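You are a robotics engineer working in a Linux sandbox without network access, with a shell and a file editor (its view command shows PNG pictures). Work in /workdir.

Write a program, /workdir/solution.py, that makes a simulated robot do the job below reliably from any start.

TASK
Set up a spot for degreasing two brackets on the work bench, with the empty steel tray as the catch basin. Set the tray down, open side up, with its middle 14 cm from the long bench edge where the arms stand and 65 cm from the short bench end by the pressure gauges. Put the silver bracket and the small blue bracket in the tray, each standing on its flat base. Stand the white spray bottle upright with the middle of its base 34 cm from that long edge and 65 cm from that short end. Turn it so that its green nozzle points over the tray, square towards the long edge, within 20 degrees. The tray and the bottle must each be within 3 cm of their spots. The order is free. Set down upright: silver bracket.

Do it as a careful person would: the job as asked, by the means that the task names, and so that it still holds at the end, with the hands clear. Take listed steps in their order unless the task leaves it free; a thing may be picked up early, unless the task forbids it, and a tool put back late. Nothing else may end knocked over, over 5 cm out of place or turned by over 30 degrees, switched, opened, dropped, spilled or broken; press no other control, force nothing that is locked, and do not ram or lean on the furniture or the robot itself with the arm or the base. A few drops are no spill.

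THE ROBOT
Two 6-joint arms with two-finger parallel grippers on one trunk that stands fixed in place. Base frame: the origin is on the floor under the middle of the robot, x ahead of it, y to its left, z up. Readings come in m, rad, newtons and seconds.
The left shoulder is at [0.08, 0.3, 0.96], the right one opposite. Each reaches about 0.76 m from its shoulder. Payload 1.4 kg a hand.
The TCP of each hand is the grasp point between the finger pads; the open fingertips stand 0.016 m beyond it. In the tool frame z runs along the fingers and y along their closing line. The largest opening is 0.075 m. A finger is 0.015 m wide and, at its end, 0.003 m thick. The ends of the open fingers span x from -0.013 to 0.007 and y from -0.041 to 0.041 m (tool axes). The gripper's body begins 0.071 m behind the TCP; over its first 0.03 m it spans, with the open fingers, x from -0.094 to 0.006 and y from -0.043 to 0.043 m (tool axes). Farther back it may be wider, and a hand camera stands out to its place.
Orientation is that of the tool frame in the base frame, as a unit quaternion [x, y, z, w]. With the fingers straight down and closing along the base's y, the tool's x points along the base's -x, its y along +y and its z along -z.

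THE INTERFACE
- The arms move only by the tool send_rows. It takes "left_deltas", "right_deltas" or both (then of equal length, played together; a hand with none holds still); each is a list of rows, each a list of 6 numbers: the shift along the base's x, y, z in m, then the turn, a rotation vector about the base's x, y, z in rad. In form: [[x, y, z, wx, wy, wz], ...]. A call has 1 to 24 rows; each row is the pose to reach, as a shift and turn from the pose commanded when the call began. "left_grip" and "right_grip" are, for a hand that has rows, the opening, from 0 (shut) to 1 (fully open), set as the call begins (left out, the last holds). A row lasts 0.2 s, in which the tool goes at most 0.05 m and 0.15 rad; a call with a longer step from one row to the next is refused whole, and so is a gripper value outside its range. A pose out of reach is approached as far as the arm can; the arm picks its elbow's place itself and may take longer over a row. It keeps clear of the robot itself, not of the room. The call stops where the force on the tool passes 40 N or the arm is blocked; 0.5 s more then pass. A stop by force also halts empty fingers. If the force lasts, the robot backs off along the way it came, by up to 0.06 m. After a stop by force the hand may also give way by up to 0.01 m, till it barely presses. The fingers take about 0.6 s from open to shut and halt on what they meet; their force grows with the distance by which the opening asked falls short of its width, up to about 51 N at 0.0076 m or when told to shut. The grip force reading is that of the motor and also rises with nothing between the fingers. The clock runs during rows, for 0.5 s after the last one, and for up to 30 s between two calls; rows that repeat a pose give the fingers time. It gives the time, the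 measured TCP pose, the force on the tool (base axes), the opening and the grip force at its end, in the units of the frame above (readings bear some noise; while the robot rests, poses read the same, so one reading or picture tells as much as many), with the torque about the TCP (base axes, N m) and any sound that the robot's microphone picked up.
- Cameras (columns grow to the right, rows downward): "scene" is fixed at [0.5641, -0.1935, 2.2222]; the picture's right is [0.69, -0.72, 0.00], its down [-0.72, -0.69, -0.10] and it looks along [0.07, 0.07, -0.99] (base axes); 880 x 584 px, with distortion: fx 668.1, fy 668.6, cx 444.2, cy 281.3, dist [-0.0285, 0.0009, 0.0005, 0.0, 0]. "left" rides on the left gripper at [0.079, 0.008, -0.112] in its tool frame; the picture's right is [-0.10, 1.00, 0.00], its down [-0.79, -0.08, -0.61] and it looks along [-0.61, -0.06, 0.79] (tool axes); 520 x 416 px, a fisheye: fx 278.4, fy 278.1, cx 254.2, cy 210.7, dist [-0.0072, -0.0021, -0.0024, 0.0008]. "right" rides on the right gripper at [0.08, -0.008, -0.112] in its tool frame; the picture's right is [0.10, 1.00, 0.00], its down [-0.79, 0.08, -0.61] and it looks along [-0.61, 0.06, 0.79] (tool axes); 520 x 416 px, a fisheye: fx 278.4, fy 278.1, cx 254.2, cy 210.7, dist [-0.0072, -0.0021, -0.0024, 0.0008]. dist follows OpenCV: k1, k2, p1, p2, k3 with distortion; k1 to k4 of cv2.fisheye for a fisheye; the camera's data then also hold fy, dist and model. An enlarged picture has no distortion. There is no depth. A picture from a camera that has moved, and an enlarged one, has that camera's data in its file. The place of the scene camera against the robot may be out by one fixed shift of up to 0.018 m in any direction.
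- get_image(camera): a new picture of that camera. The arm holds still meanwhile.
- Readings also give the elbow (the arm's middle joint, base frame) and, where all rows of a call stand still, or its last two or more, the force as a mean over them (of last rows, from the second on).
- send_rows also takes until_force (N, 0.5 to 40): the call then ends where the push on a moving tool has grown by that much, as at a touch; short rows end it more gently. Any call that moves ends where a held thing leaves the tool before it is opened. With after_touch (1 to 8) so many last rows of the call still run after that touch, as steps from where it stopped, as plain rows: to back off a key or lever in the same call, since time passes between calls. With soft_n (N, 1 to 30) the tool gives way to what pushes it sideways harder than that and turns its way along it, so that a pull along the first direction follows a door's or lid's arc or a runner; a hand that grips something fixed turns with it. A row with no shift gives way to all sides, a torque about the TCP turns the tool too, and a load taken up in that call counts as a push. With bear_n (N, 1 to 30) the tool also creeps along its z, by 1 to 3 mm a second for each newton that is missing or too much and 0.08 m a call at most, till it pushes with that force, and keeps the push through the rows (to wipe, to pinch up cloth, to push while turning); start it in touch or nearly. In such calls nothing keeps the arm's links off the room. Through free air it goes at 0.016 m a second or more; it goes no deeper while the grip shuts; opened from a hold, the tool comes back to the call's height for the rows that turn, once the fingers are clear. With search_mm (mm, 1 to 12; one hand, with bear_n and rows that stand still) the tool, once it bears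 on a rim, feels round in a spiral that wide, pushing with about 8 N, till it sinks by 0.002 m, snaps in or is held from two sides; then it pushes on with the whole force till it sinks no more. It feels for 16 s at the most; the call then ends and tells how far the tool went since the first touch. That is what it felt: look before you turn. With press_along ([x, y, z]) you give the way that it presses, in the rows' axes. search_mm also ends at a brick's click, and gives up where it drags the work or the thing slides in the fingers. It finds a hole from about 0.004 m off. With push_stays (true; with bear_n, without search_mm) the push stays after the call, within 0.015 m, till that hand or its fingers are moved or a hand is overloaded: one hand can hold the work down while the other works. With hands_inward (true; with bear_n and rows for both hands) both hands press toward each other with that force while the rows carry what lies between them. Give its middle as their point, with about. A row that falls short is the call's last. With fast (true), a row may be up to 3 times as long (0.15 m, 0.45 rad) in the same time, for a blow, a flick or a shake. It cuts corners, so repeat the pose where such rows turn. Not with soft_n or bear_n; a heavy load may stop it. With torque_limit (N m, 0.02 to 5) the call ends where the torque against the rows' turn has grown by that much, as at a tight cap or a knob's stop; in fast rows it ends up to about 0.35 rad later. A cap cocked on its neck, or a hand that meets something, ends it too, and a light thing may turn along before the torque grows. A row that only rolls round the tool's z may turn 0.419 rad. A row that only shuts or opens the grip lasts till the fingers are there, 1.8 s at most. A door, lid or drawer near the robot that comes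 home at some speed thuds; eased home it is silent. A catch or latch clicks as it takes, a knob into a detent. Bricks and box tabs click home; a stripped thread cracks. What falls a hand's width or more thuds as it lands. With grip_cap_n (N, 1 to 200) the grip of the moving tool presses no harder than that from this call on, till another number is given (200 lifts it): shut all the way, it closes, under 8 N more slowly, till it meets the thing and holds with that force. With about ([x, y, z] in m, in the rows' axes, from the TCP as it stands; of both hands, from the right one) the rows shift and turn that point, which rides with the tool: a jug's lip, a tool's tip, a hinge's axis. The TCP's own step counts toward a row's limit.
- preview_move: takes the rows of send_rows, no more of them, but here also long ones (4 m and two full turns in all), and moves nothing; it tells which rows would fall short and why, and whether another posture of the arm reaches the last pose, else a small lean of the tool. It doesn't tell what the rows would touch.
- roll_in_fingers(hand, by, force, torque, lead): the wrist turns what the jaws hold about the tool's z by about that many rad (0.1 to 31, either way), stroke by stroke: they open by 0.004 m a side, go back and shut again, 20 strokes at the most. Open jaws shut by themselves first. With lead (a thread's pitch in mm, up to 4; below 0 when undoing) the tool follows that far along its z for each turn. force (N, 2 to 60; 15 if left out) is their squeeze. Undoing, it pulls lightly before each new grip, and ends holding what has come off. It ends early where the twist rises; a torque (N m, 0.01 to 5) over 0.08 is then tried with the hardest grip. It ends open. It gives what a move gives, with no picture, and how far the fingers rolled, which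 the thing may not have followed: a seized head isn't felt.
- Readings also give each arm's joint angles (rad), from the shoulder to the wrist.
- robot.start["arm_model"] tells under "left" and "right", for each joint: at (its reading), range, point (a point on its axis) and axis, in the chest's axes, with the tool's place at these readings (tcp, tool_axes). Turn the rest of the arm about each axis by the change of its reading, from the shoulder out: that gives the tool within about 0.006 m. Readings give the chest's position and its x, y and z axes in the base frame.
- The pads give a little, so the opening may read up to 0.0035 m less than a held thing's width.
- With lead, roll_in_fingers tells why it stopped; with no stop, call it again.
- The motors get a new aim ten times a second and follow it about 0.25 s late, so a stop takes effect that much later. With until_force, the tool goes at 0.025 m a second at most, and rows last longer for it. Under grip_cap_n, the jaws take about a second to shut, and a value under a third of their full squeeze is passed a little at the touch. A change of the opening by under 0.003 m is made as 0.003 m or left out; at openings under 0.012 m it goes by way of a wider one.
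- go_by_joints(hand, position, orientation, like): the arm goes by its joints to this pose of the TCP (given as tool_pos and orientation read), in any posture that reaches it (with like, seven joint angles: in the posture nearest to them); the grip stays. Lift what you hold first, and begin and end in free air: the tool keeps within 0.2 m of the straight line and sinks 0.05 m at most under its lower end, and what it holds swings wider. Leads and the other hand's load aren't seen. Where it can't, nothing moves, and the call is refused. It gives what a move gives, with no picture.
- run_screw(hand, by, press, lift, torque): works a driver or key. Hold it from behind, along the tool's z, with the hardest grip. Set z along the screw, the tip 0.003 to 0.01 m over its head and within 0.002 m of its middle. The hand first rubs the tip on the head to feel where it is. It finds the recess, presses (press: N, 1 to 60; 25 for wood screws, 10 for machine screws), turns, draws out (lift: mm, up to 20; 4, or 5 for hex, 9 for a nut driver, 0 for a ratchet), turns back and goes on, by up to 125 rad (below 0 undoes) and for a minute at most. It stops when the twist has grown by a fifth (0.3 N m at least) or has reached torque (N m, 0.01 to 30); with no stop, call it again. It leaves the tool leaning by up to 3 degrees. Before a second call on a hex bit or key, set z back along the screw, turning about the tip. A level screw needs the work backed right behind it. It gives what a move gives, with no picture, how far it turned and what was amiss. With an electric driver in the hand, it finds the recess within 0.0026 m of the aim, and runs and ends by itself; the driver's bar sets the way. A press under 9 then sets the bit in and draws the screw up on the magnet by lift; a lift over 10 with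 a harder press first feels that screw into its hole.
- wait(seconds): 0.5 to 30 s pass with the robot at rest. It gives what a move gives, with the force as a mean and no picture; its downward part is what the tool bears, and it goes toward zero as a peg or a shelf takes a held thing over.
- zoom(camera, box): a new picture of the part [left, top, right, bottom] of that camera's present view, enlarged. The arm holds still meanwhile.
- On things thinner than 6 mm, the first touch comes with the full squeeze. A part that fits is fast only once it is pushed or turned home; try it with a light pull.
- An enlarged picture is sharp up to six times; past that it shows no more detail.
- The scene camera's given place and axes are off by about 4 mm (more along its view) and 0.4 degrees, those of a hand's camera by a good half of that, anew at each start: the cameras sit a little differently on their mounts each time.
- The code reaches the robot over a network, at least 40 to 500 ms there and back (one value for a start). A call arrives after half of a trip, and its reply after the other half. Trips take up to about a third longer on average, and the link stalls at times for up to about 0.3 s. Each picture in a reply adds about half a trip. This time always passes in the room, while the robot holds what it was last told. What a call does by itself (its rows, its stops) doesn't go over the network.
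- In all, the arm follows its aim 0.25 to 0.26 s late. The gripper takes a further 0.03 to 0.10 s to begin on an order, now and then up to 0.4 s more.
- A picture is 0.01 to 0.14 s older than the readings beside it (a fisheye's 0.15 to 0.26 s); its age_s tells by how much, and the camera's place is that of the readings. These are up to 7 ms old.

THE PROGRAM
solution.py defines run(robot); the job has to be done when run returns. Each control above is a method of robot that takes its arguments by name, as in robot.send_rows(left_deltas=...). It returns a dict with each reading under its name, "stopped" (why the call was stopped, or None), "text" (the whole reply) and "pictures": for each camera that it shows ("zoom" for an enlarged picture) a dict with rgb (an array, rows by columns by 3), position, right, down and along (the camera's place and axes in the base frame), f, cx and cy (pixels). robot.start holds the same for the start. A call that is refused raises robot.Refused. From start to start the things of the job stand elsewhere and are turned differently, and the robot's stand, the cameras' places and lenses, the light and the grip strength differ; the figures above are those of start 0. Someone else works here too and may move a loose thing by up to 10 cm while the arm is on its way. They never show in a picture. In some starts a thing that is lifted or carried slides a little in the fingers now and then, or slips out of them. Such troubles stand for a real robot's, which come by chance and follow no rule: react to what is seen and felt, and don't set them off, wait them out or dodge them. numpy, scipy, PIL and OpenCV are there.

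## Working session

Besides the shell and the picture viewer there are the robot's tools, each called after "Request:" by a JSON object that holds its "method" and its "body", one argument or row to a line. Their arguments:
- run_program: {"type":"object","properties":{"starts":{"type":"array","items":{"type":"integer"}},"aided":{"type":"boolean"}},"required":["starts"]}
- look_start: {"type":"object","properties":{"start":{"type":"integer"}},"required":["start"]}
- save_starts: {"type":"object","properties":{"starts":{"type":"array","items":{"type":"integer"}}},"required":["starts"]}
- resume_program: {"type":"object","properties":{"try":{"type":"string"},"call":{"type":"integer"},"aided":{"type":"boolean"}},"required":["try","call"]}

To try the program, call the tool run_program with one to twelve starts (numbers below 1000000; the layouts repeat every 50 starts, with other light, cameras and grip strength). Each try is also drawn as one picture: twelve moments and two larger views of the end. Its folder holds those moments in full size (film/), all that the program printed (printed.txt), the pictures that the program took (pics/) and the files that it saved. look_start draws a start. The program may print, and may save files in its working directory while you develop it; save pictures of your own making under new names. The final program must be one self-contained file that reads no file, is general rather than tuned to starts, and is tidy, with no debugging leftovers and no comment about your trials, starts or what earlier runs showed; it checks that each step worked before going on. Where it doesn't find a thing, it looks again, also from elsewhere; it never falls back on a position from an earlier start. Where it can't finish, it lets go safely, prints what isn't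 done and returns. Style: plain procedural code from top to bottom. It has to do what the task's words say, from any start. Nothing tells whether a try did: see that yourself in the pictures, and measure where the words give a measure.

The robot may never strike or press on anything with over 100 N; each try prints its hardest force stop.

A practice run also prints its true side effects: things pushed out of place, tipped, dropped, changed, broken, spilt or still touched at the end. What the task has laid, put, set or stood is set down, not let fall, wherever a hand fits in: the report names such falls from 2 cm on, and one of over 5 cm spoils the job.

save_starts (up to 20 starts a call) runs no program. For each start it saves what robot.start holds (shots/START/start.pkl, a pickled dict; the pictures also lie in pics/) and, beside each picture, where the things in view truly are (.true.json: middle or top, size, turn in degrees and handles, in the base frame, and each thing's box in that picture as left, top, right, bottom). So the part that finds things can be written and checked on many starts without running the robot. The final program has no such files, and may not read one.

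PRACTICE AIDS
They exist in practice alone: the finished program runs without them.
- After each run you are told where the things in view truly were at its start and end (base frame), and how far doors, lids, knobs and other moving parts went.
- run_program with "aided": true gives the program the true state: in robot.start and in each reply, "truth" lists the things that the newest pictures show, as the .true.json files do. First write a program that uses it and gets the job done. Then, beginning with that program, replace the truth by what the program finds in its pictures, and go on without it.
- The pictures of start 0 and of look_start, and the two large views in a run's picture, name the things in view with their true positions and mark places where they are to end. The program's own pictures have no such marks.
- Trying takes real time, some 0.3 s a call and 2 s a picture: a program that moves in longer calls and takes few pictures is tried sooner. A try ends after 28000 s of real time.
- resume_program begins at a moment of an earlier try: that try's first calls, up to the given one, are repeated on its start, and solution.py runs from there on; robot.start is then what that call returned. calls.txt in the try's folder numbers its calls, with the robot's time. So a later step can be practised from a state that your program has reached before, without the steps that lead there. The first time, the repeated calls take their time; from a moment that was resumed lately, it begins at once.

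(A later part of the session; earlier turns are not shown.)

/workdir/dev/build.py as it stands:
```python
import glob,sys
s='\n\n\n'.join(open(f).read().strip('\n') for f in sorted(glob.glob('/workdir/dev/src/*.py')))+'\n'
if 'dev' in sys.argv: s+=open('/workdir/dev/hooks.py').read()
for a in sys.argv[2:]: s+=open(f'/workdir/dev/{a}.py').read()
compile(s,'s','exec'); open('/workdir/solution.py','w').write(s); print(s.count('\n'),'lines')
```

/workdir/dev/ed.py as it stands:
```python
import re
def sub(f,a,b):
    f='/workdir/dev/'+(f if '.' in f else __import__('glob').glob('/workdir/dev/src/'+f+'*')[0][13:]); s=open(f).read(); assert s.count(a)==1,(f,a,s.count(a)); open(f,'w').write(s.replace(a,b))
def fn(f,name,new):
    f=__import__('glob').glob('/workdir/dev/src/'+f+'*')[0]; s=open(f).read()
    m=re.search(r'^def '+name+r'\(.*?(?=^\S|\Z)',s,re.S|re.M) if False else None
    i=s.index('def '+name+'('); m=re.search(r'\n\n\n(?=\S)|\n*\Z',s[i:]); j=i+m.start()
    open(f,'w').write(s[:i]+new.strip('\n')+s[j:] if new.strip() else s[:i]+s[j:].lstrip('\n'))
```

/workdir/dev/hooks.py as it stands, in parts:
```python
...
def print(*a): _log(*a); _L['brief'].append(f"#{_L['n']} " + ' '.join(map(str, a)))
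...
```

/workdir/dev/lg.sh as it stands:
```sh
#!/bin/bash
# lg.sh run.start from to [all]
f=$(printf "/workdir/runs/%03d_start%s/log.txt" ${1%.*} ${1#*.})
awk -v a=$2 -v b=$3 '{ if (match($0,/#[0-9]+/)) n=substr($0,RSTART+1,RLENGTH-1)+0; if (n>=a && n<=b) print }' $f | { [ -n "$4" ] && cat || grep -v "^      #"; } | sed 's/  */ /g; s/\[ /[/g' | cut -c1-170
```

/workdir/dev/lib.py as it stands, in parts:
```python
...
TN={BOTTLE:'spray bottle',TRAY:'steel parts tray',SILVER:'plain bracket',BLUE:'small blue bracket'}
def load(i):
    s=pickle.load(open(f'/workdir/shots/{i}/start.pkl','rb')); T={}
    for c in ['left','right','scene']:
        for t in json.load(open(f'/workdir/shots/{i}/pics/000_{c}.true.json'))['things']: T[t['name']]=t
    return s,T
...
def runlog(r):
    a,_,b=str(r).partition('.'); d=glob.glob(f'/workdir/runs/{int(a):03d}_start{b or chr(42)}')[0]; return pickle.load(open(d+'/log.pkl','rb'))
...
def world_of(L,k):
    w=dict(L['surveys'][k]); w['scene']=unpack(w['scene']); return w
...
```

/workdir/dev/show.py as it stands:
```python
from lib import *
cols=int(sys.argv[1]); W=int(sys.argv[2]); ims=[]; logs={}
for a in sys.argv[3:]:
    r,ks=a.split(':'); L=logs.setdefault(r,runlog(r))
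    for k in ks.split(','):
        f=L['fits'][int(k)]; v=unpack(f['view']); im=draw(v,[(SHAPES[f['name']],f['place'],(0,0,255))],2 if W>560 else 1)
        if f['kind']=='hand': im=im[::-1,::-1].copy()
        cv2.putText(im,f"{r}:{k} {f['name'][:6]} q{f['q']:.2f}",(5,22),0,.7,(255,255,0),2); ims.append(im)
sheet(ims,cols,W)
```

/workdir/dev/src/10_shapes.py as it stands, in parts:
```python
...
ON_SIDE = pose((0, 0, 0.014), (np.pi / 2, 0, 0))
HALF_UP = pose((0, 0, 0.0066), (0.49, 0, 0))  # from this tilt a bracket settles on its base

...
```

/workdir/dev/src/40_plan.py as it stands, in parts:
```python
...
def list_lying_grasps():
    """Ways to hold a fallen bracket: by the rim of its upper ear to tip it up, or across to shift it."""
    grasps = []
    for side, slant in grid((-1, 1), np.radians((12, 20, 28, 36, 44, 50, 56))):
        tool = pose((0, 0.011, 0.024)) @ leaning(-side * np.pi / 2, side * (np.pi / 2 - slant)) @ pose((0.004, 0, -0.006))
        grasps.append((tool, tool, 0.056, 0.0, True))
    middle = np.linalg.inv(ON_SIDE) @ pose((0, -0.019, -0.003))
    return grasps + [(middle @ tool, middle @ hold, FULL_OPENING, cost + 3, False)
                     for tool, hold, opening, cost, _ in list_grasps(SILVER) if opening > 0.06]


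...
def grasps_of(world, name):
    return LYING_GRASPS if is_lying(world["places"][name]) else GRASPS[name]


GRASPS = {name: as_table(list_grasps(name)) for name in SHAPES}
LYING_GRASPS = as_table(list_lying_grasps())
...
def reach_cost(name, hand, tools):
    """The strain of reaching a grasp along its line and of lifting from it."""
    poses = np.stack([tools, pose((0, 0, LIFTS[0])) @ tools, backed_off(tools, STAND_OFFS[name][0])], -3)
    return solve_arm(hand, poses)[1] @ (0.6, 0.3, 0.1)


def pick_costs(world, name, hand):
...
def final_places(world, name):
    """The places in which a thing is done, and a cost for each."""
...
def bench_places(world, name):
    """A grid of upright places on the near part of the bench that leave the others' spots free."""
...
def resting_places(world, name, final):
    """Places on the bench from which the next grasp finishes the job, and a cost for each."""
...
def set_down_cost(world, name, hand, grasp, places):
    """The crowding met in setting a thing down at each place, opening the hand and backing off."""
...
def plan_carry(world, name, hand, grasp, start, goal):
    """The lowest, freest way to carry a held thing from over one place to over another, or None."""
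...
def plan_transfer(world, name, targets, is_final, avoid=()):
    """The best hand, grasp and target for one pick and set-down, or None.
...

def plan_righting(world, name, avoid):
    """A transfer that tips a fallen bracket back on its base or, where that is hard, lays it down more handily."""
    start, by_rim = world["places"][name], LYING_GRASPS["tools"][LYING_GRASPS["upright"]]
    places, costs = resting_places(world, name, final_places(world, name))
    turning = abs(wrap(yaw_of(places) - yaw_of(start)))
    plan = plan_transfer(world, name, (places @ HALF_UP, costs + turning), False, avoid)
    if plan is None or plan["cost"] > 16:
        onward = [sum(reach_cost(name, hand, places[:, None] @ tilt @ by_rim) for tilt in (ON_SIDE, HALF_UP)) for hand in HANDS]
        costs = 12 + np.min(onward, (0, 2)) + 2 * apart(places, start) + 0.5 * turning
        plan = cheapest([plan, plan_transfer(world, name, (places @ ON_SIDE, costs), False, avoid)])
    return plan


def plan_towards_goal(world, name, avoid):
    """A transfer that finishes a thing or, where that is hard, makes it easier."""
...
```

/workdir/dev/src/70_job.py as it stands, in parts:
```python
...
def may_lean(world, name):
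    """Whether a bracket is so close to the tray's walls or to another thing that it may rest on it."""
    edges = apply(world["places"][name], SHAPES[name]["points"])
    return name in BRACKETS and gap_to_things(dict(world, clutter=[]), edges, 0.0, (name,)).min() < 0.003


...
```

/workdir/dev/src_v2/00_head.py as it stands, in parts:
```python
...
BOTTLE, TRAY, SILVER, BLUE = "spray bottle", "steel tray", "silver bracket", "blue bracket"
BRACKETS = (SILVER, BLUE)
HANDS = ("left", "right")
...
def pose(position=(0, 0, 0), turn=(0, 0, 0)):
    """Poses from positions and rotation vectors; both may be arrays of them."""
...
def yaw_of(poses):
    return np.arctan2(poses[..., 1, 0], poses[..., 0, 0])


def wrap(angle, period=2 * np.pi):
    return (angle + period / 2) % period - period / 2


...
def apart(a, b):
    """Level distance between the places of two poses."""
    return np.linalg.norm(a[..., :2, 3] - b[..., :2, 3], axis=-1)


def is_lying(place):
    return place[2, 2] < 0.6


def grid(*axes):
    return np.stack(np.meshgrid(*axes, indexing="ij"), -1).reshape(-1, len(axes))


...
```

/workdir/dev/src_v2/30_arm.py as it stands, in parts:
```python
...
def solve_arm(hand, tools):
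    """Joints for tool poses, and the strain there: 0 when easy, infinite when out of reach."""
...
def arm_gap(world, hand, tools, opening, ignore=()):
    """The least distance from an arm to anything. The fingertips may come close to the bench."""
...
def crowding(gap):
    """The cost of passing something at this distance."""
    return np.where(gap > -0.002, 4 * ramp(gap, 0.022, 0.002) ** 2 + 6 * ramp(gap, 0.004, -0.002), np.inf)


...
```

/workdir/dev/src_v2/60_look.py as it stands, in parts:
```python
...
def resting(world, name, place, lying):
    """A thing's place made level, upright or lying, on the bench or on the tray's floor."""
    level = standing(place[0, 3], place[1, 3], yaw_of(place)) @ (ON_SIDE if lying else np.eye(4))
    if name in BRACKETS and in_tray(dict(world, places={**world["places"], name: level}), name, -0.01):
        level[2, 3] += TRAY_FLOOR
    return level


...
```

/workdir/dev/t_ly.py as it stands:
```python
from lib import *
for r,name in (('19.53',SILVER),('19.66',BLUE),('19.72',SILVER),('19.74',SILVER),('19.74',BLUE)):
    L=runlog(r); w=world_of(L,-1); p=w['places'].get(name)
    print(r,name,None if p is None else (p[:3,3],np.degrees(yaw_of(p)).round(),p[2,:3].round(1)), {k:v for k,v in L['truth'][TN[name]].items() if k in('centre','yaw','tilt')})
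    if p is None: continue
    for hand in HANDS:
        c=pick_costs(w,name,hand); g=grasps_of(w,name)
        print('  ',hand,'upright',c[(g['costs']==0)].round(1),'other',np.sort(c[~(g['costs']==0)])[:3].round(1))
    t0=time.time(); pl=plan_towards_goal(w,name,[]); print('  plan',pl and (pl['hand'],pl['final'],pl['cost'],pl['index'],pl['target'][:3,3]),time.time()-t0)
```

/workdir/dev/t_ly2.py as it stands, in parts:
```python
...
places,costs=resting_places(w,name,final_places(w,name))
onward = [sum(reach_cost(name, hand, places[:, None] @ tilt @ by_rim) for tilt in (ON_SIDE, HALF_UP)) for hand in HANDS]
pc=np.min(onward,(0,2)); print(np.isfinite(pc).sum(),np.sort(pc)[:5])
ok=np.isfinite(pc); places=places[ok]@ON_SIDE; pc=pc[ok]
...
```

```bash
cd /workdir/dev; cat > e8.py <<'E'
from ed import *
sub('40','''        onward = [sum(reach_cost(name, hand, places[:, None] @ tilt @ by_rim) for tilt in (ON_SIDE, HALF_UP)) for hand in HANDS]
''','''        onward = [reach_cost(name, hand, places[:, None] @ ON_SIDE @ by_rim)
                  + reach_cost(name, hand, places[:, None] @ HALF_UP @ by_rim).min(0) for hand in HANDS]
''')
E
python e8.py; python t_ly.py | grep plan; cat > t_ly3.py <<'E'
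from lib import *
from multiprocessing import Pool
def job(a):
    r,seed=a; L=runlog(r); w=world_of(L,-1); rng=np.random.default_rng(seed); name=SILVER
    w['places']={k:v for k,v in w['places'].items() if k in (TRAY,BOTTLE)}
    while True:
        if seed%2: p=w['places'][TRAY]@pose((rng.uniform(-.07,.07),rng.uniform(-.04,.04),0),(0,0,rng.uniform(-3.14,3.14)))
        else: p=w['bench']@pose((rng.uniform(.05,.25),rng.uniform(.7,1.25),0),(0,0,rng.uniform(-3.14,3.14)))
        w['places'][name]=resting(w,name,p,True)
        if not may_lean(w,name): break
    out=[]; p0=w['places'][name]
    for step in range(4):
        pl=plan_towards_goal(w,name,[])
        if pl is None: out.append('NONE'); break
        out.append(f"{pl['hand'][0]}{'U' if not is_lying(pl['target']) else 'L'}{pl['cost']:.0f}")
        if not is_lying(pl['target']): break
        w['places'][name]=pl['target']
    return r,seed,p0[:2,3],round(np.degrees(yaw_of(p0))),out
if __name__=='__main__':
    with Pool(6) as P:
        for r in P.imap(job,[(r,s) for r in ('19.74','19.71','18.23') for s in range(10)]): print(*r)
E
nproc; OMP_NUM_THREADS=1 python t_ly3.py
```

```text
  plan ('left', False, np.float64(10.353042189235472), np.int64(2), array([0.387, 0.394, 0.907])) 0.6015286445617676
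  plan ('left', False, np.float64(10.962748088231994), np.int64(5), array([0.381, 0.235, 0.907])) 0.6234955787658691
  plan ('left', False, np.float64(10.884070836199697), np.int64(3), array([0.429, 0.224, 0.907])) 0.8308677673339844
  plan ('right', False, np.float64(17.855886756763272), np.int64(283), array([ 0.415, -0.114,  0.914])) 3.28790283203125
  plan ('right', False, np.float64(21.365567332455157), np.int64(771), array([ 0.413, -0.474,  0.914])) 3.2268645763397217
2
19.74 0 [ 0.496 -0.096] -165 ['rL15', 'lU15']
19.74 1 [ 0.468 -0.251] 108 ['rL22', 'rL15', 'rL15', 'rL15']
19.74 2 [ 0.421 -0.08 ] 113 ['lL16', 'lU15']
19.74 3 [ 0.481 -0.355] -162 ['rU10']
19.74 4 [0.558 0.037] 171 ['lL16', 'lU15']
19.74 5 [ 0.436 -0.254] 95 ['rL21', 'rL15', 'rL15', 'rL15']
19.74 6 [ 0.476 -0.055] -47 ['rU11']
19.74 7 [ 0.476 -0.335] -136 ['rU11']
19.74 8 [0.436 0.299] -65 ['lU11']
19.74 9 [ 0.478 -0.245] 127 ['rL22', 'rL15', 'rL15', 'rL15']
19.71 0 [ 0.556 -0.046] -165 ['rL16', 'rL15', 'rL15', 'rL15']
19.71 1 [ 0.545 -0.208] 93 ['rL23', 'rU10']
19.71 2 [ 0.481 -0.031] 113 ['lL16', 'lL15', 'lL15', 'lL15']
19.71 3 [ 0.533 -0.312] -176 ['rL18', 'rU10']
19.71 4 [0.617 0.087] 172 ['lL16', 'lL15', 'lL15', 'lL15']
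19.71 5 [ 0.514 -0.203] 81 ['rL21', 'rU10']
19.71 6 [ 0.536 -0.006] -47 ['rU12']
19.71 7 [ 0.533 -0.292] -150 ['rU12']
19.71 8 [0.493 0.348] -65 ['lU11']
19.71 9 [ 0.556 -0.204] 113 ['rL22', 'rL15', 'rL15', 'rL15']
18.23 0 [ 0.659 -0.045] -165 ['rL18', 'lL15', 'lL15', 'lL15']
18.23 1 [ 0.629 -0.197] 108 ['rL26', 'lL16', 'lL16', 'lL16']
18.23 2 [ 0.584 -0.029] 113 ['lL19', 'lL16', 'lL16', 'lL16']
18.23 3 [ 0.642 -0.301] -162 ['rL19', 'lL15', 'lL15', 'lL15']
18.23 4 [0.721 0.088] 171 ['lL23', 'lL16', 'lL16', 'lL16']
18.23 5 [ 0.597 -0.2  ] 95 ['rL26', 'lL16', 'lL16', 'lL16']
18.23 6 [ 0.64  -0.004] -47 ['rL16', 'lL15', 'lL15', 'lL15']
18.23 7 [ 0.638 -0.282] -136 ['rL17', 'lL15', 'lL15', 'lL15']
18.23 8 [0.599 0.35 ] -65 ['lL15', 'lL15', 'lL15', 'lL15']
18.23 9 [ 0.639 -0.192] 127 ['rL24', 'lL16', 'lL16', 'lL16']
```

```bash
cd /workdir/dev; cat > t_ly2.py <<'E'
from lib import *
L=runlog(sys.argv[1]); w=world_of(L,-1); name=SILVER
w['places']={k:v for k,v in w['places'].items() if k in (TRAY,BOTTLE)}
w['places'][name]=resting(w,name,w['bench']@pose((.17,.85,0),(0,0,-2.88)),True)
pl=plan_towards_goal(w,name,[]); start=w['places'][name]=pl['target']; print(pl['hand'],start[:3,3],np.degrees(yaw_of(start)))
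g=grasps_of(w,name)
places,pc=resting_places(w,name,final_places(w,name)); ok=np.isfinite(pc); places=places[ok]@HALF_UP; pc=pc[ok]+abs(wrap(yaw_of(places)-yaw_of(start)))
for hand in HANDS:
  c=pick_costs(w,name,hand)[:14]
  for idx in np.flatnonzero(np.isfinite(c)):
    hold=g['holds'][idx]; rc=reach_cost(name,hand,places@hold); tot=pc+rc; few=np.argsort(tot)[:150]; few=few[np.isfinite(tot[few])]
    if not len(few): print(idx,'unreachable'); continue
    sd=set_down_cost(w,name,hand,hold,places[few]); t=tot[few]+sd
    print(hand,idx,c[idx].round(1),len(few),tot[few].min().round(1),t.min().round(1),end=' ')
    if np.isfinite(t.min()):
        tg=places[few[t.argmin()]]; path,cc=plan_carry(w,name,hand,hold,start,tg); print(tg[:3,3],np.degrees(yaw_of(tg)).round(),round(cc,1),solve_arm(hand,start@hold)[0].round(1),solve_arm(hand,tg@hold)[0].round(1),end='')
    print()
E
python t_ly2.py 19.71; python t_ly2.py 18.23
```

```text
right [ 0.515 -0.025  0.914] -149.8011294709159
left 2 3.5 8 8.8 8.8 [0.435 0.095 0.907] 0.0 inf [-0.6  0.8  0.7  1.  -0.2  0.4] [-0.2  0.4  1.4  0.9 -0.6 -1.8]
left 3 3.6 5 8.9 8.9 [0.435 0.095 0.907] 0.0 inf [-0.5  0.7  1.   0.7 -0.3  0.4] [-0.2  0.4  1.4  1.  -0.4 -1.8]
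left 4 3.9 3 9.2 9.2 [0.435 0.095 0.907] 0.0 inf [-0.5  0.6  1.2  0.4 -0.4  0.4] [-0.3  0.5  1.3  1.1 -0.3 -1.9]
5 unreachable
6 unreachable
right [0.539 0.057 0.914] -150.24038293613012
2 unreachable
3 unreachable
4 unreachable
5 unreachable
6 unreachable
```

```bash
cd /workdir/dev; cat > e9.py <<'E'
from ed import *
sub('40','np.radians((12, 20, 28, 36, 44, 50, 56))','np.radians((12, 22, 32, 42, 50, 56, 65, 75, 85))')
sub('10','HALF_UP = pose((0, 0, 0.0066), (0.49, 0, 0))','HALF_UP = pose((0, 0, 0.008), (0.6, 0, 0))')
fn('40','plan_righting','''
def tipping_costs(world, name, places):
    """How hard it is to tip up a bracket that is laid down at each of these places, without turning it round."""
    by_rim = LYING_GRASPS["tools"][LYING_GRASPS["upright"]]
    yaws = np.unique(yaw_of(places).round(2), return_inverse=True)[1]
    costs = []
    for hand in HANDS:
        picks, ends = (places[:, None] @ tilt @ by_rim for tilt in (ON_SIDE, HALF_UP))
        ending = reach_cost(name, hand, ends)
        cost = reach_cost(name, hand, picks) + np.array([ending[yaws == yaw].min(0) for yaw in range(yaws.max() + 1)])[yaws]
        cost[cost < 4] += crowding(arm_gap(world, hand, picks[cost < 4], 0.056, (name,))) - 4
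        costs.append(np.where(cost < 4, cost + 4, np.inf).min(1))
    return np.min(costs, 0)


def plan_righting(world, name, avoid):
    """A transfer that tips a fallen bracket back on its base or, failing that, lays it down more handily."""
    start, places = world["places"][name], bench_places(world, name)
    costs = 5 + 3 * apart(places, start) + abs(wrap(yaw_of(places) - yaw_of(start)))
    return (plan_transfer(world, name, (places @ HALF_UP, costs), False, avoid)
            or plan_transfer(world, name, (places @ ON_SIDE, 0.3 * costs + tipping_costs(world, name, places)), False, avoid))
''')
sub('40','''        cost[cost < 4] += crowding(arm_gap(world, hand, picks[cost < 4], 0.056, (name,))) - 4
        costs.append(np.where(cost < 4, cost + 4, np.inf).min(1))
''','''        reached = np.isfinite(cost)
        cost[reached] += crowding(arm_gap(world, hand, picks[reached], 0.056, (name,)))
        costs.append(cost.min(1))
''')
E
python e9.py; sed -i 's/Pool(6)/Pool(2)/' t_ly3.py; time OMP_NUM_THREADS=1 python t_ly3.py
```

```text
19.74 0 [ 0.496 -0.096] -165 ['lU11']
19.74 1 [ 0.468 -0.251] 108 ['rL12', 'rU10']
19.74 2 [ 0.421 -0.08 ] 113 ['lL6', 'lU10']
19.74 3 [ 0.481 -0.355] -162 ['rU11']
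19.74 4 [0.558 0.037] 171 ['lL5', 'lU10']
19.74 5 [ 0.436 -0.254] 95 ['rL10', 'rU10']
19.74 6 [ 0.476 -0.055] -47 ['rU12']
19.74 7 [ 0.476 -0.335] -136 ['rU11']
19.74 8 [0.436 0.299] -65 ['lU8']
19.74 9 [ 0.478 -0.245] 127 ['rL11', 'lU10']
19.71 0 [ 0.556 -0.046] -165 ['lU13']
19.71 1 [ 0.545 -0.208] 93 ['rL12', 'rU10']
19.71 2 [ 0.481 -0.031] 113 ['lL6', 'lU10']
19.71 3 [ 0.533 -0.312] -176 ['rL7', 'rU10']
19.71 4 [0.617 0.087] 172 ['lL5', 'lU10']
19.71 5 [ 0.514 -0.203] 81 ['rL10', 'rU10']
19.71 6 [ 0.536 -0.006] -47 ['rU12']
19.71 7 [ 0.533 -0.292] -150 ['rU13']
19.71 8 [0.493 0.348] -65 ['lU8']
19.71 9 [ 0.556 -0.204] 113 ['rL12', 'lU10']
18.23 0 [ 0.659 -0.045] -165 ['rL7', 'lU8']
18.23 1 [ 0.629 -0.197] 108 ['rL15', 'lU8']
18.23 2 [ 0.584 -0.029] 113 ['lL9', 'lU7']
18.23 3 [ 0.642 -0.301] -162 ['rL8', 'lU8']
18.23 4 [0.721 0.088] 171 ['lL13', 'lU7']
18.23 5 [ 0.597 -0.2  ] 95 ['rL16', 'rU8']
18.23 6 [ 0.64  -0.004] -47 ['rL6', 'lU8']
18.23 7 [ 0.638 -0.282] -136 ['rL6', 'lU8']
18.23 8 [0.599 0.35 ] -65 ['lU8']
18.23 9 [ 0.639 -0.192] 127 ['rL13', 'lU8']
real	0m28.796s
user	0m48.833s
sys	0m4.538s
```

```bash
cd /workdir/dev; python build.py dev m_drop
```

```text
1714 lines
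```

Request:
{"method": "run_program", "body": {
  "starts": [53,66,74,73],
  "aided": true
}}

```text
start 53: the program ran to its end; ended at 560 s after 329 calls; force stops 0; side effects: none; picture: runs/020_start53/film.png
truly, at the start (base frame, m): steel parts tray middle [0.577, 0.246, 0.911], turned -90.0 degrees; work bench front top [0.46, 0.02, 0.9], turned -90.0 degrees; plain bracket middle [0.392, 0.263, 0.919], turned 31.0 degrees; parts tray top [0.577, 0.246, 0.903], turned -90.0 degrees; small blue bracket middle [0.405, 0.183, 0.919], turned 7.0 degrees; spray bottle middle [0.44, 0.041, 1.035], turned 50.0 degrees; work bench top [0.85, -0.33, 0.9], turned -90.0 degrees; spray bottle trigger middle [0.417, 0.013, 1.125], turned to -0.0 degrees (shut 0.0, open 20.0); hose offcut middle [0.566, 0.58, 0.905], turned -90.0 degrees; sponge middle [0.64, -0.6, 0.916]
truly, at the end (base frame, m): steel parts tray middle [0.475, -0.144, 0.911], turned -88.0 degrees; work bench front top [0.46, 0.02, 0.9], turned -90.0 degrees; plain bracket middle [0.478, -0.19, 0.923], turned 29.0 degrees; parts tray top [0.475, -0.144, 0.903], turned -88.0 degrees; small blue bracket middle [0.475, -0.099, 0.923], turned 2.0 degrees; spray bottle middle [0.669, -0.144, 1.035], turned 3.0 degrees; work bench top [0.85, -0.33, 0.9], turned -90.0 degrees; hose offcut middle [0.566, 0.58, 0.905], turned -90.0 degrees
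truly, parts that move: spray bottle trigger turns from 0 (shut) to 20 (open) degrees: -0 at the start, -0 to -0 on the way, -0 at the end; air vent button slides from 0 (shut) to 3 (open) mm: -0 at the start, -0 to -0 on the way, -0 at the end; air start button slides from 0 (shut) to 3 (open) mm: -0 at the start, -0 to -0 on the way, -0 at the end; lift platen slides from 0 (shut) to 100 (open) mm: 100 at the start, 100 to 100 on the way, 100 at the end; pusher slides from 0 (shut) to 112 (open) mm: 0 at the start, 0 to 0 on the way, 0 at the end; clamp jaw slides from 0 (shut) to 58 (open) mm: 0 at the start, 0 to 0 on the way, 0 at the end; supply gauge needle turns from 0 (shut) to 270 (open) degrees: -0 at the start, -0 to -0 on the way, -0 at the end
#8 spot [-1.  2.] | #8 spray  r FIN c0 p100 h0 | #42 steel  l FIN c2 p35 h16 | #78 blue b r FIN c2 p52 h42 | #103 DROP 4 tilt 90 [0.904, 0.932] | #107 The blue bracket wasn't set down as planned: dropped. | #112 LEAN ['blue'] | #112 silver l FIN c3 p52 h42 | #139 DROP -9 tilt 0 [0.9, 0.938] | #143 The silver bracket wasn't set down as planned: dropped. | #148 LEAN ['blue'] | #148 silver r FIN c10 p35 h42 | #185 LEAN ['blue'] | #185 steel  r FIN c1 p24 h16 | #219 LEAN ['blue'] | #219 blue b r rel c11 p-58 h56 | #236 The blue bracket wasn't set down as planned: stopped in row 4 (right hand): the held thing left the tool; the commanded pose is now the measured one. | #241 LEAN ['blue'] | #241 blue b r rel c11 p-48 h56 | #288 blue b r FIN c2 p24 h42 | #329 The job is done. | #329 OK T8 B6 3deg

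start 66: the program ran to its end; ended at 352 s after 236 calls; force stops 0; side effects: none; picture: runs/020_start66/film.png
truly, at the start (base frame, m): steel parts tray middle [0.641, 0.189, 0.911], turned -90.0 degrees; work bench front top [0.46, -0.03, 0.9], turned -90.0 degrees; plain bracket middle [0.371, 0.183, 0.919], turned 57.0 degrees; parts tray top [0.641, 0.189, 0.903], turned -90.0 degrees; small blue bracket middle [0.401, 0.268, 0.919], turned 45.0 degrees; spray bottle middle [0.568, 0.007, 1.035], turned 50.0 degrees; work bench top [0.85, -0.38, 0.9], turned -90.0 degrees; hose offcut middle [0.566, 0.53, 0.905], turned -90.0 degrees; spray bottle trigger middle [0.545, -0.021, 1.125], turned to -0.0 degrees (shut 0.0, open 20.0)
truly, at the end (base frame, m): steel parts tray middle [0.475, -0.194, 0.911], turned -90.0 degrees; work bench front top [0.46, -0.03, 0.9], turned -90.0 degrees; plain bracket middle [0.471, -0.24, 0.923], turned -1.0 degrees; parts tray top [0.475, -0.194, 0.903], turned -90.0 degrees; small blue bracket middle [0.473, -0.151, 0.923], turned -2.0 degrees; spray bottle middle [0.67, -0.191, 1.035], turned 1.0 degrees; work bench top [0.85, -0.38, 0.9], turned -90.0 degrees; hose offcut middle [0.566, 0.53, 0.905], turned -90.0 degrees; spray bottle trigger middle [0.634, -0.192, 1.125], turned to -0.0 degrees (shut 0.0, open 20.0)
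truly, parts that move: spray bottle trigger turns from 0 (shut) to 20 (open) degrees: -0 at the start, -0 to -0 on the way, -0 at the end; air vent button slides from 0 (shut) to 3 (open) mm: -0 at the start, -0 to -0 on the way, -0 at the end; air start button slides from 0 (shut) to 3 (open) mm: -0 at the start, -0 to -0 on the way, -0 at the end; lift platen slides from 0 (shut) to 100 (open) mm: 100 at the start, 100 to 100 on the way, 100 at the end; pusher slides from 0 (shut) to 112 (open) mm: 0 at the start, 0 to 0 on the way, 0 at the end; clamp jaw slides from 0 (shut) to 58 (open) mm: 0 at the start, 0 to 0 on the way, 0 at the end
#8 spot [ 1. 10.] | #8 spray  r FIN c0 p100 h0 | #41 steel  l FIN c2 p44 h16 | #83 silver r FIN c1 p45 h42 | #110 DROP 6 tilt 0 [0.922, 0.96] | #114 The silver bracket wasn't set down as planned: dropped. | #121 LEAN ['silv'] | #121 silver r FIN c1 p24 h42 | #159 blue b l FIN c2 p45 h42 | #188 DROP 6 tilt 0 [0.9, 0.938] | #193 The blue bracket wasn't set down as planned: dropped. | #201 blue b r FIN c6 p35 h42 | #236 The job is done. | #236 OK T8 B10 1deg

start 74: the program ran to its end; ended at 479 s after 344 calls; force stops 0; side effects: none; picture: runs/020_start74/film.png
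truly, at the start (base frame, m): steel parts tray middle [0.512, 0.241, 0.911], turned -90.0 degrees; work bench front top [0.46, -0.13, 0.9], turned -90.0 degrees; plain bracket middle [0.345, 0.223, 0.919], turned -96.0 degrees; parts tray top [0.512, 0.241, 0.903], turned -90.0 degrees; small blue bracket middle [0.563, 0.064, 0.919], turned 98.0 degrees; spray bottle middle [0.554, -0.072, 1.035], turned 50.0 degrees; work bench top [0.85, -0.48, 0.9], turned -90.0 degrees; hose offcut middle [0.557, 0.43, 0.905], turned -90.0 degrees
truly, at the end (base frame, m): steel parts tray middle [0.471, -0.296, 0.911], turned -90.0 degrees; work bench front top [0.46, -0.13, 0.9], turned -90.0 degrees; plain bracket middle [0.473, -0.343, 0.923], turned -179.0 degrees; parts tray top [0.471, -0.296, 0.903], turned -90.0 degrees; small blue bracket middle [0.471, -0.253, 0.923], turned 0.0 degrees; spray bottle middle [0.664, -0.296, 1.035], turned 2.0 degrees; work bench top [0.85, -0.48, 0.9], turned -90.0 degrees; hose offcut middle [0.557, 0.43, 0.905], turned -90.0 degrees; spray bottle trigger middle [0.627, -0.297, 1.125], turned to -0.0 degrees (shut 0.0, open 20.0)
truly, parts that move: spray bottle trigger turns from 0 (shut) to 20 (open) degrees: -0 at the start, -0 to -0 on the way, -0 at the end; air vent button slides from 0 (shut) to 3 (open) mm: -0 at the start, -0 to -0 on the way, -0 at the end; air start button slides from 0 (shut) to 3 (open) mm: -0 at the start, -0 to -0 on the way, -0 at the end; lift platen slides from 0 (shut) to 100 (open) mm: 100 at the start, 100 to 100 on the way, 100 at the end; pusher slides from 0 (shut) to 112 (open) mm: 0 at the start, 0 to 0 on the way, 0 at the end
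#8 spot [-2.  8.] | #8 spray  r FIN c0 p100 h0 | #40 steel  r FIN c6 p54 h42 | #83 silver r FIN c2 p45 h42 | #114 DROP 12 tilt 0 [0.922, 0.96] | #118 The silver bracket wasn't set down as planned: dropped. | #123 LEAN ['silv'] | #123 silver r FIN c1 p24 h42 | #161 blue b r FIN c5 p52 h42 | #188 DROP 0 tilt 90 [0.9, 0.928] | #192 The blue bracket wasn't set down as planned: dropped. | #197 blue b l rel c13 p-40 h30 | #245 blue b l FIN c6 p57 h42 | #258 The blue bracket wasn't set down as planned: the fingers missed it. | #264 blue b l rel c6 p35 h16 | #307 blue b r FIN c1 p24 h42 | #344 The job is done. | #344 OK T4 B5 2deg

start 73: the program ran to its end; ended at 596 s after 348 calls; force stops 0; side effects: none; picture: runs/020_start73/film.png
truly, at the start (base frame, m): steel parts tray middle [0.708, 0.263, 0.911], turned -90.0 degrees; work bench front top [0.61, -0.08, 0.9], turned -90.0 degrees; plain bracket middle [0.508, 0.281, 0.919], turned 94.0 degrees; parts tray top [0.708, 0.263, 0.903], turned -90.0 degrees; small blue bracket middle [0.566, 0.095, 0.919], turned -52.0 degrees; spray bottle middle [0.696, 0.041, 1.035], turned 50.0 degrees; work bench top [1.0, -0.43, 0.9], turned -90.0 degrees; hose offcut middle [0.737, 0.48, 0.905], turned -90.0 degrees
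truly, at the end (base frame, m): steel parts tray middle [0.622, -0.242, 0.911], turned -90.0 degrees; work bench front top [0.61, -0.08, 0.9], turned -90.0 degrees; plain bracket middle [0.626, -0.203, 0.923], turned -179.0 degrees; parts tray top [0.622, -0.242, 0.903], turned -90.0 degrees; small blue bracket middle [0.615, -0.288, 0.923], turned -1.0 degrees; spray bottle middle [0.816, -0.241, 1.035], turned 2.0 degrees; work bench top [1.0, -0.43, 0.9], turned -90.0 degrees
truly, parts that move: spray bottle trigger turns from 0 (shut) to 20 (open) degrees: -0 at the start, -0 to -0 on the way, -0 at the end; air start button slides from 0 (shut) to 3 (open) mm: -0 at the start, -0 to -0 on the way, -0 at the end; air vent button slides from 0 (shut) to 3 (open) mm: -0 at the start, -0 to -0 on the way, -0 at the end; lift platen slides from 0 (shut) to 100 (open) mm: 100 at the start, 100 to 100 on the way, 100 at the end; pusher slides from 0 (shut) to 112 (open) mm: 0 at the start, 0 to 0 on the way, 0 at the end; clamp jaw slides from 0 (shut) to 58 (open) mm: 0 at the start, 0 to 0 on the way, 0 at the end
#8 spot [1. 8.] | #8 spray  r FIN c3 p106 h0 | #40 blue b r rel c16 p57 h16 | #55 The blue bracket wasn't set down as planned: the fingers missed it. | #60 steel  l rel c11 p50 h42 | #93 steel  r FIN c2 p35 h16 | #124 blue b l rel c6 p45 h16 | #162 blue b r FIN c2 p45 h42 | #183 DROP 3 tilt 0 [0.922, 0.96] | #187 The blue bracket wasn't set down as planned: dropped. | #192 LEAN ['blue'] | #192 blue b r FIN c6 p52 h42 | #229 silver l rel c9 p45 h16 | #273 silver r FIN c2 p45 h42 | #295 DROP -1 tilt 18 [0.904, 0.963] | #299 The silver bracket wasn't set down as planned: dropped. | #311 LEAN ['silv'] | #311 silver r FIN c6 p45 h42 | #348 The job is done. |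 #348 OK T8 B9 2deg
```

```bash
cd /workdir/dev; cat > t_gr.py <<'E'
from lib import *
import os,re
par=[p for p in grid((0,180),(-36,-24,-12,0,12,24,35,45,52,57),(-40,-25,-10,0,10,25,40),(-24,-16,-8,0,8,16,24),(52,68)) if not (p[4]<60 and (abs(p[2])>11 or abs(p[3])>11))]
assert len(par)==len(GRASPS[SILVER]['costs'])
for d in sorted(glob.glob('/workdir/runs/0*_start*')):
    if int(os.path.basename(d)[:3])<int(sys.argv[1]) or not os.path.exists(d+'/log.pkl'): continue
    L=pickle.load(open(d+'/log.pkl','rb')); S=L['surveys']
    for i,w in enumerate(S):
        p=w['plan']
        if not p or p['name'] not in BRACKETS or is_lying(w['places'][p['name']]): continue
        q=par[p['index']]; end=S[i+1]['n'] if i+1<len(S) else 1e9
        tr=[b for b in L['brief'] if "wasn't" in b and w['n']<int(b.split()[0][1:])<=end and 'dropped' not in b and 'camera' not in b]
        shut=[(n,r) for n,(k,kw,r) in enumerate(L['calls'],1) if w['n']<n<=end and k=='send_rows' and kw.get(p['hand']+'_grip')==0]
        if not shut: continue
        n,r=shut[0]; t=[t for t in r.get('truth') or [] if t['name']==TN[p['name']]]
        if abs(q[2])>20 or abs(q[3])>10 or tr: print(os.path.basename(d),n,p['name'][:4],p['hand'][0],'pitch skew lean',q[1:4],'w',r[p['hand']+'_gripper_width'],'tilt',t and t[0]['tilt'],tr and tr[0][-50:] or '')
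E
python t_gr.py 14; ./lg.sh 20.53 219 288 | grep -v -E "calibrate|misread|zoom" | cut -c1-140 | head -50
```

```text
014_start7 51 blue r pitch skew lean [ 52 -40   0] w 0.0274 tilt 0 
014_start7 194 silv l pitch skew lean [45 25  0] w 0.0277 tilt 0 
014_start8 120 blue l pitch skew lean [45 25  0] w 0.0278 tilt 2 
016_start11 136 blue r pitch skew lean [ 52 -25   0] w 0.0277 tilt 1 
016_start20 198 silv r pitch skew lean [ 52 -40   0] w 0.0279 tilt 1 
016_start33 62 blue r pitch skew lean [ 57 -40  -8] w 0.0397 tilt 1 
016_start8 88 blue l pitch skew lean [52 25  0] w 0.0277 tilt 1 
017_start14 64 silv r pitch skew lean [57 10 16] w 0.0276 tilt 15 
017_start17 49 blue r pitch skew lean [ 57 -25 -16] w 0.0276 tilt 16 
017_start18 132 silv r pitch skew lean [57  0 16] w 0.0277 tilt 10 
017_start33 61 blue r pitch skew lean [ 57 -40  -8] w 0.0391 tilt 4 
018_start18 50 silv r pitch skew lean [57  0 16] w 0.0277 tilt 10 
018_start21 131 silv l pitch skew lean [ 35 -25   0] w 0.0278 tilt 1 
018_start23 50 blue r pitch skew lean [57 40 16] w 0.0 tilt 0 wasn't set down as planned: the fingers missed it.
018_start23 71 blue r pitch skew lean [ 57 -40  -8] w 0.0374 tilt 2  tool; the commanded pose is now the measured one.
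018_start23 97 blue r pitch skew lean [57 40  0] w 0.0278 tilt 0 
018_start23 253 silv l pitch skew lean [45 25  0] w 0.0278 tilt 0 
018_start24 140 blue r pitch skew lean [ 52 -25   0] w 0.0276 tilt 1 
019_start71 124 blue r pitch skew lean [35 40  0] w 0.0276 tilt 2 
019_start71 165 silv l pitch skew lean [ 35 -25   0] w 0.0275 tilt 1 
019_start71 235 silv r pitch skew lean [24 25  0] w 0.0277 tilt 4 
019_start74 63 blue r pitch skew lean [ 52 -25   0] w 0.0274 tilt 0 
020_start53 157 silv r pitch skew lean [35 40 -8] w 0.0286 tilt 2 
020_start73 50 blue r pitch skew lean [57 40 16] w 0.0 tilt 0 wasn't set down as planned: the fingers missed it.
020_start73 239 silv l pitch skew lean [45 25  0] w 0.0277 tilt 2 
020_start73 322 silv r pitch skew lean [45 40  0] w 0.0378 tilt 19 
020_start74 171 blue r pitch skew lean [ 52 -25   0] w 0.0277 tilt 0 
020_start74 254 blue l pitch skew lean [57  0  0] w 0.0 tilt 0 wasn't set down as planned: the fingers missed it.
LEAN ['blue']
blue b r rel c11 p-58 h56
PLAN g0.0 to [0.384 -0.406] -0 0.8s
 pick_up #219
 fit65 #222 hand blue b q0.78 at [0.454 -0.054 0.914] d[-3 1 -4] tilt[-2. -57.3] err [-5 23 15] -0deg 0.9s
 fit66 #225 hand blue b q0.77 at [0.454 -0.052 0.915] d[0 3 1] tilt[-1.3 -57.3] err [-5 25 16] 1deg 0.9s
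 carry #229
 TRUE #230 small blue bracket [0.456, -0.077, 0.931] yaw-2.0 tilt89 foot0.915 moved [-2. -1. 13.] -1.0
 TRUE #231 small blue bracket [0.455, -0.078, 0.918] yaw-2.0 tilt90 foot0.904 moved [-1. -1. -13.] 0.0
 let_go #231
 placed err [-71 -328 9] 2deg
The blue bracket wasn't set down as planned: stopped in row 4 (right hand): the held thing left the tool; the commanded pose is now the meas
 survey #236
LEAN ['blue']
blue b r rel c11 p-48 h56
PLAN g0.0 to [0.384 -0.406] -0 0.7s
 pick_up #241
 fit72 #244 hand blue b q0.76 at [0.45 -0.056 0.915] d[-3 2 -3] tilt[-3.6 -56.6] err [-5 22 16] -2deg 1.2s
 fit73 #247 hand blue b q0.58 at [0.45 -0.053 0.916] d[0 3 1] tilt[-4.3 -56.2] err [-5 25 17] -3deg 0.9s
 carry #253
 TRUE #254 steel parts tray [0.475, -0.144, 0.911] yaw-88.0 tilt0 foot0.9 moved [-2. 3. 0.] 1.0
 TRUE #254 plain bracket [0.478, -0.19, 0.923] yaw29.0 tilt0 foot0.904 moved [-1. 3. 0.] 1.0
 TRUE #254 small blue bracket [0.449, -0.067, 0.922] yaw2.0 tilt88 foot0.906 moved [-6. 11. 4.] 4.0
 TRUE #255 small blue bracket [0.453, -0.074, 0.961] yaw2.0 tilt81 foot0.942 moved [4. -7. 39.] 0.0
 fit74 #257 hand blue b q0.59 at [0.447 -0.052 0.957] d[-4 3 0] tilt[0.9 -57.3] err [-7 23 16] -1deg 0.7s
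 allow_for #257
 TRUE #258 small blue bracket [0.402, -0.121, 0.96] yaw1.0 tilt72 foot0.939 moved [-52. -46. 0.] -1.0
 fit75 #259 hand blue b q0.60 at [0.396 -0.101 0.952] d[0 0 -1] tilt[1. -56.5] err [-6 20 11] -0deg 0.7s
 TRUE #260 small blue bracket [0.395, -0.178, 0.963] yaw1.0 tilt64 foot0.94 moved [-7. -57. 3.] 0.0
 fit76 #261 hand blue b q0.62 at [0.388 -0.16 0.952] d[0 1 0] tilt[2.2 -54.7] err [-7 18 8] 0deg 0.8s
 TRUE #262 small blue bracket [0.397, -0.233, 0.97] yaw1.0 tilt55 foot0.946 moved [2. -55. 7.] 0.0
 fit77 #263 hand blue b q0.59 at [0.389 -0.217 0.957] d[0 1 0] tilt[3. -51.4] err [-8 16 6] 1deg 0.9s
 TRUE #264 small blue bracket [0.397, -0.289, 0.946] yaw1.0 tilt46 foot0.921 moved [0. -56. -24.] 0.0
 fit78 #265 hand blue b q0.59 at [0.388 -0.276 0.929] d[0 1 -1] tilt[1.6 -47. ] err [-9 13 2] -0deg 0.7s
 TRUE #266 small blue bracket [0.397, -0.329, 0.945] yaw1.0 tilt40 foot0.92 moved [0. -40. -1.] 0.0
 fit79 #267 hand blue b q0.78 at [0.388 -0.318 0.925] d[-1 1 -4] tilt[0.3 -35.2] err [-9 12 -1] -1deg 0.9s
 TRUE #268 small blue bracket [0.392, -0.37, 0.939] yaw1.0 tilt33 foot0.913 moved [-5. -40. -6.] 0.0
 fit80 #269 hand blue b q0.67 at [0.383 -0.362 0.921] d[0 1 0] tilt[2.4 -38.6] err [-9 8 1] -0deg 0.7s
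 TRUE #270 small blue bracket [0.393, -0.411, 0.943] yaw0.0 tilt27 foot0.918 moved [1. -41. 4.] -1.0
 set_down #270
 TRUE #271 small blue bracket [0.394, -0.412, 0.937] yaw1.0 tilt27 foot0.913 moved [1. -1. -6.] 1.0
 TRUE #272 small blue bracket [0.393, -0.413, 0.936] yaw0.0 tilt26 foot0.911 moved [-1. -1. -1.] -1.0
 TRUE #273 small blue bracket [0.393, -0.413, 0.931] yaw0.0 tilt26 foot0.906 moved [0. 0. -5.] 0.0
 TRUE #274 small blue bracket [0.392, -0.413, 0.927] yaw0.0 tilt26 foot0.902 moved [-1. 0. -4.] 0.0
 TRUE #275 small blue bracket [0.393, -0.413, 0.925] yaw0.0 tilt26 foot0.9 moved [1. 0. -2.] 0.0
 let_go #278
 TRUE #279 small blue bracket [0.395, -0.407, 0.919] yaw0.0 tilt0 foot0.9 moved [1. 7. -5.] 0.0
 placed err [-11 1 8] -0deg
 survey #283
blue b r FIN c2 p24 h42
```

```bash
cd /workdir/dev; ./lg.sh 20.74 243 258 all | cut -c1-140
```

```text
 fit69 #243 zoom steel q0.83 at [0.466 -0.3 0.9 ] d[0 0 0] tilt[-0. 0.] err [-5 -4 0] -0deg 0.7s
 fit70 #244 zoom blue b q0.81 at [0.391 0.282 0.9 ] d[8 -3 0] tilt[0. -0.] err [-4 -4 0] -1deg 1.2s
 fit71 #245 zoom silver q0.73 at [0.468 -0.344 0.904] d[0 0 0] tilt[0. 0.] err [-5 -1 0] -1deg 1.4s
blue b l FIN c6 p57 h42
PLAN g0.5 to [0.466 -0.256] 135 0.5s
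 pick_up #245
 #246 t349.2 l n12 d[76. -92. -128.] -> [334. 329. 981.] F[0.4, 1.3, 2.3] w0.0675 
 TRUE #246 small blue bracket [0.469, 0.238, 0.919] yaw-31.0 tilt0 foot0.9 moved [74. -48. 0.] 0.0
 fit72 #247 hand blue b q0.59 at [0.391 0.275 0.899] d[0 -6 -1] tilt[0.1 0.3] err [-78 37 -1] -0deg 0.4s
 calibrate #247
 misread [0.2 0.8 -0.4 -2.1 -1.2 0.7] bench [0.321 -0.948]
 #248 t350.9 l n3 d[2. -12. -6.] -> [337. 315. 975.] F[0.0, 2.3, 1.9] w0.0675 
 #249 t352.3 l n3 d[28. -17. -22.] -> [364. 299. 952.] F[2.2, 3.1, 2.8] w0.0675 
 fit73 #250 hand blue b q0.47 at [0.394 0.274 0.901] d[1 -2 1] tilt[-0.3 -0. ] err [-75 36 1] -0deg 0.5s
 calibrate #250
 misread [0.2 0.8 -0.4 -2. -1.3 0.7] bench [0.321 -0.949]
 #251 t354.0 l n2 d[6. -5. -2.] -> [369. 293. 950.] F[-3.5, 1.1, 0.7] w0.0675 
 #252 t355.2 l n3 d[14. -9. -10.] -> [384. 285. 941.] F[-1.7, 1.2, 2.5] w0.0675 
 #253 t356.3 l n3 d[14. -9. -12.] -> [398. 276. 928.] F[-0.5, 1.0, 1.6] w0.0675 
 #254 t358.1 l n4 d[0. 0. 0.] -> [398. 276. 927.] F[1.1, 0.4, 0.6] w0.0 
 let_go #254
 #255 t359.8 l n4 d[0. 0. 0.] -> [398. 276. 927.] F[-0.8, 0.4, 0.4] w0.0454 
 #256 t361.4 l n4 d[-19. 13. 37.] -> [378. 287. 958.] F[1.4, -0.5, -2.8] w0.0454 
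 #257 t362.5 l n3 d[-24. 16. 24.] -> [355. 303. 980.] F[1.2, -1.7, -2.2] w0.0454 
 #258 t365.6 l n12 d[-101. 112. 122.] -> [254. 416. 1106.] F[1.2, -1.6, -3.3] w0.0454 
 placed err [-1 -498 4] -14deg
The blue bracket wasn't set down as planned: the fingers missed it.
 survey #258
```

```bash
cd /workdir/dev; python show.py 2 520 20.74:72,73
```

```text
(no output)
```

View /workdir/dev/a.jpg

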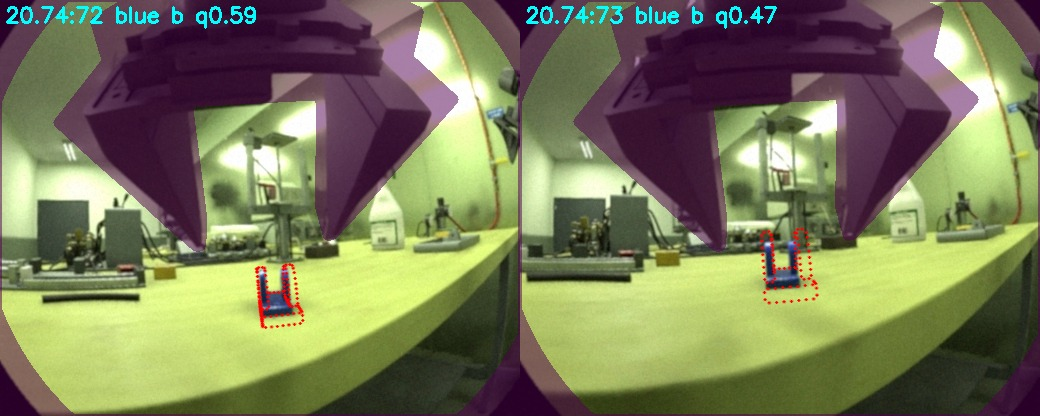

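```bash
cd /workdir/dev; cat > t_qq.py <<'E'
from lib import *
import os,re,collections
Q=collections.defaultdict(list)
for d in sorted(glob.glob('/workdir/runs/0*_start*')):
    if int(os.path.basename(d)[:3])<int(sys.argv[1]) or not os.path.exists(d+'/log.pkl'): continue
    L=pickle.load(open(d+'/log.pkl','rb')); phase=None
    for l in L['text']:
        m=re.match(r'\s+(pick_up|carry|let_go|survey|take_aim|set_down)',l)
        if m: phase=m.group(1)
        m=re.match(r'\s+fit(\d+)',l)
        if m and phase=='pick_up':
            k=int(m.group(1)); f=L['fits'][k]
            if f['kind']!='hand' or f['true'] is None: continue
            ok=apart(f['place'],f['true'])<.03
            Q[f['name'],bool(ok)].append((round(f['q'],2),os.path.basename(d)[1:3]+'.'+d.split('start')[1]+':'+str(k)))
for k in sorted(Q):
    v=sorted(Q[k]); print(k,len(v),np.percentile([a for a,_ in v],[5,25,50]).round(2) if k[1] else '', ' '.join(f'{a}/{b}' for a,b in (v[:7] if k[1] else v[::-1][:6])))
E
python t_qq.py 14
```

```text
('blue bracket', False) 6  0.78/14.9:25 0.72/16.33:282 0.61/20.74:57 0.59/20.74:72 0.47/20.74:73 0.44/16.33:283
('blue bracket', True) 141 [0.68 0.76 0.83] 0.58/20.53:73 0.59/20.74:58 0.65/18.24:37 0.66/20.74:46 0.67/19.74:21 0.68/14.8:26 0.68/16.11:36
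('silver bracket', False) 5  0.64/18.22:20 0.3/17.18:72 0.11/18.19:13 0.06/14.10:31 0.04/14.2:32
('silver bracket', True) 136 [0.61 0.69 0.76] 0.52/17.18:71 0.55/17.18:109 0.56/17.18:110 0.57/20.73:97 0.6/18.24:20 0.6/20.73:61 0.61/16.20:54
('spray bottle', False) 1  0.72/17.15:7
('spray bottle', True) 128 [0.73 0.77 0.79] 0.59/17.15:19 0.64/17.15:20 0.64/17.15:21 0.72/17.14:4 0.72/17.15:9 0.73/14.8:4 0.73/17.15:10
('steel tray', False) 3  0.64/19.74:13 0.5/16.33:70 0.45/17.14:14
('steel tray', True) 109 [0.6  0.64 0.65] 0.55/14.8:13 0.56/14.4:13 0.56/14.9:13 0.59/18.21:13 0.6/14.9:11 0.6/17.15:29 0.6/19.66:15
```

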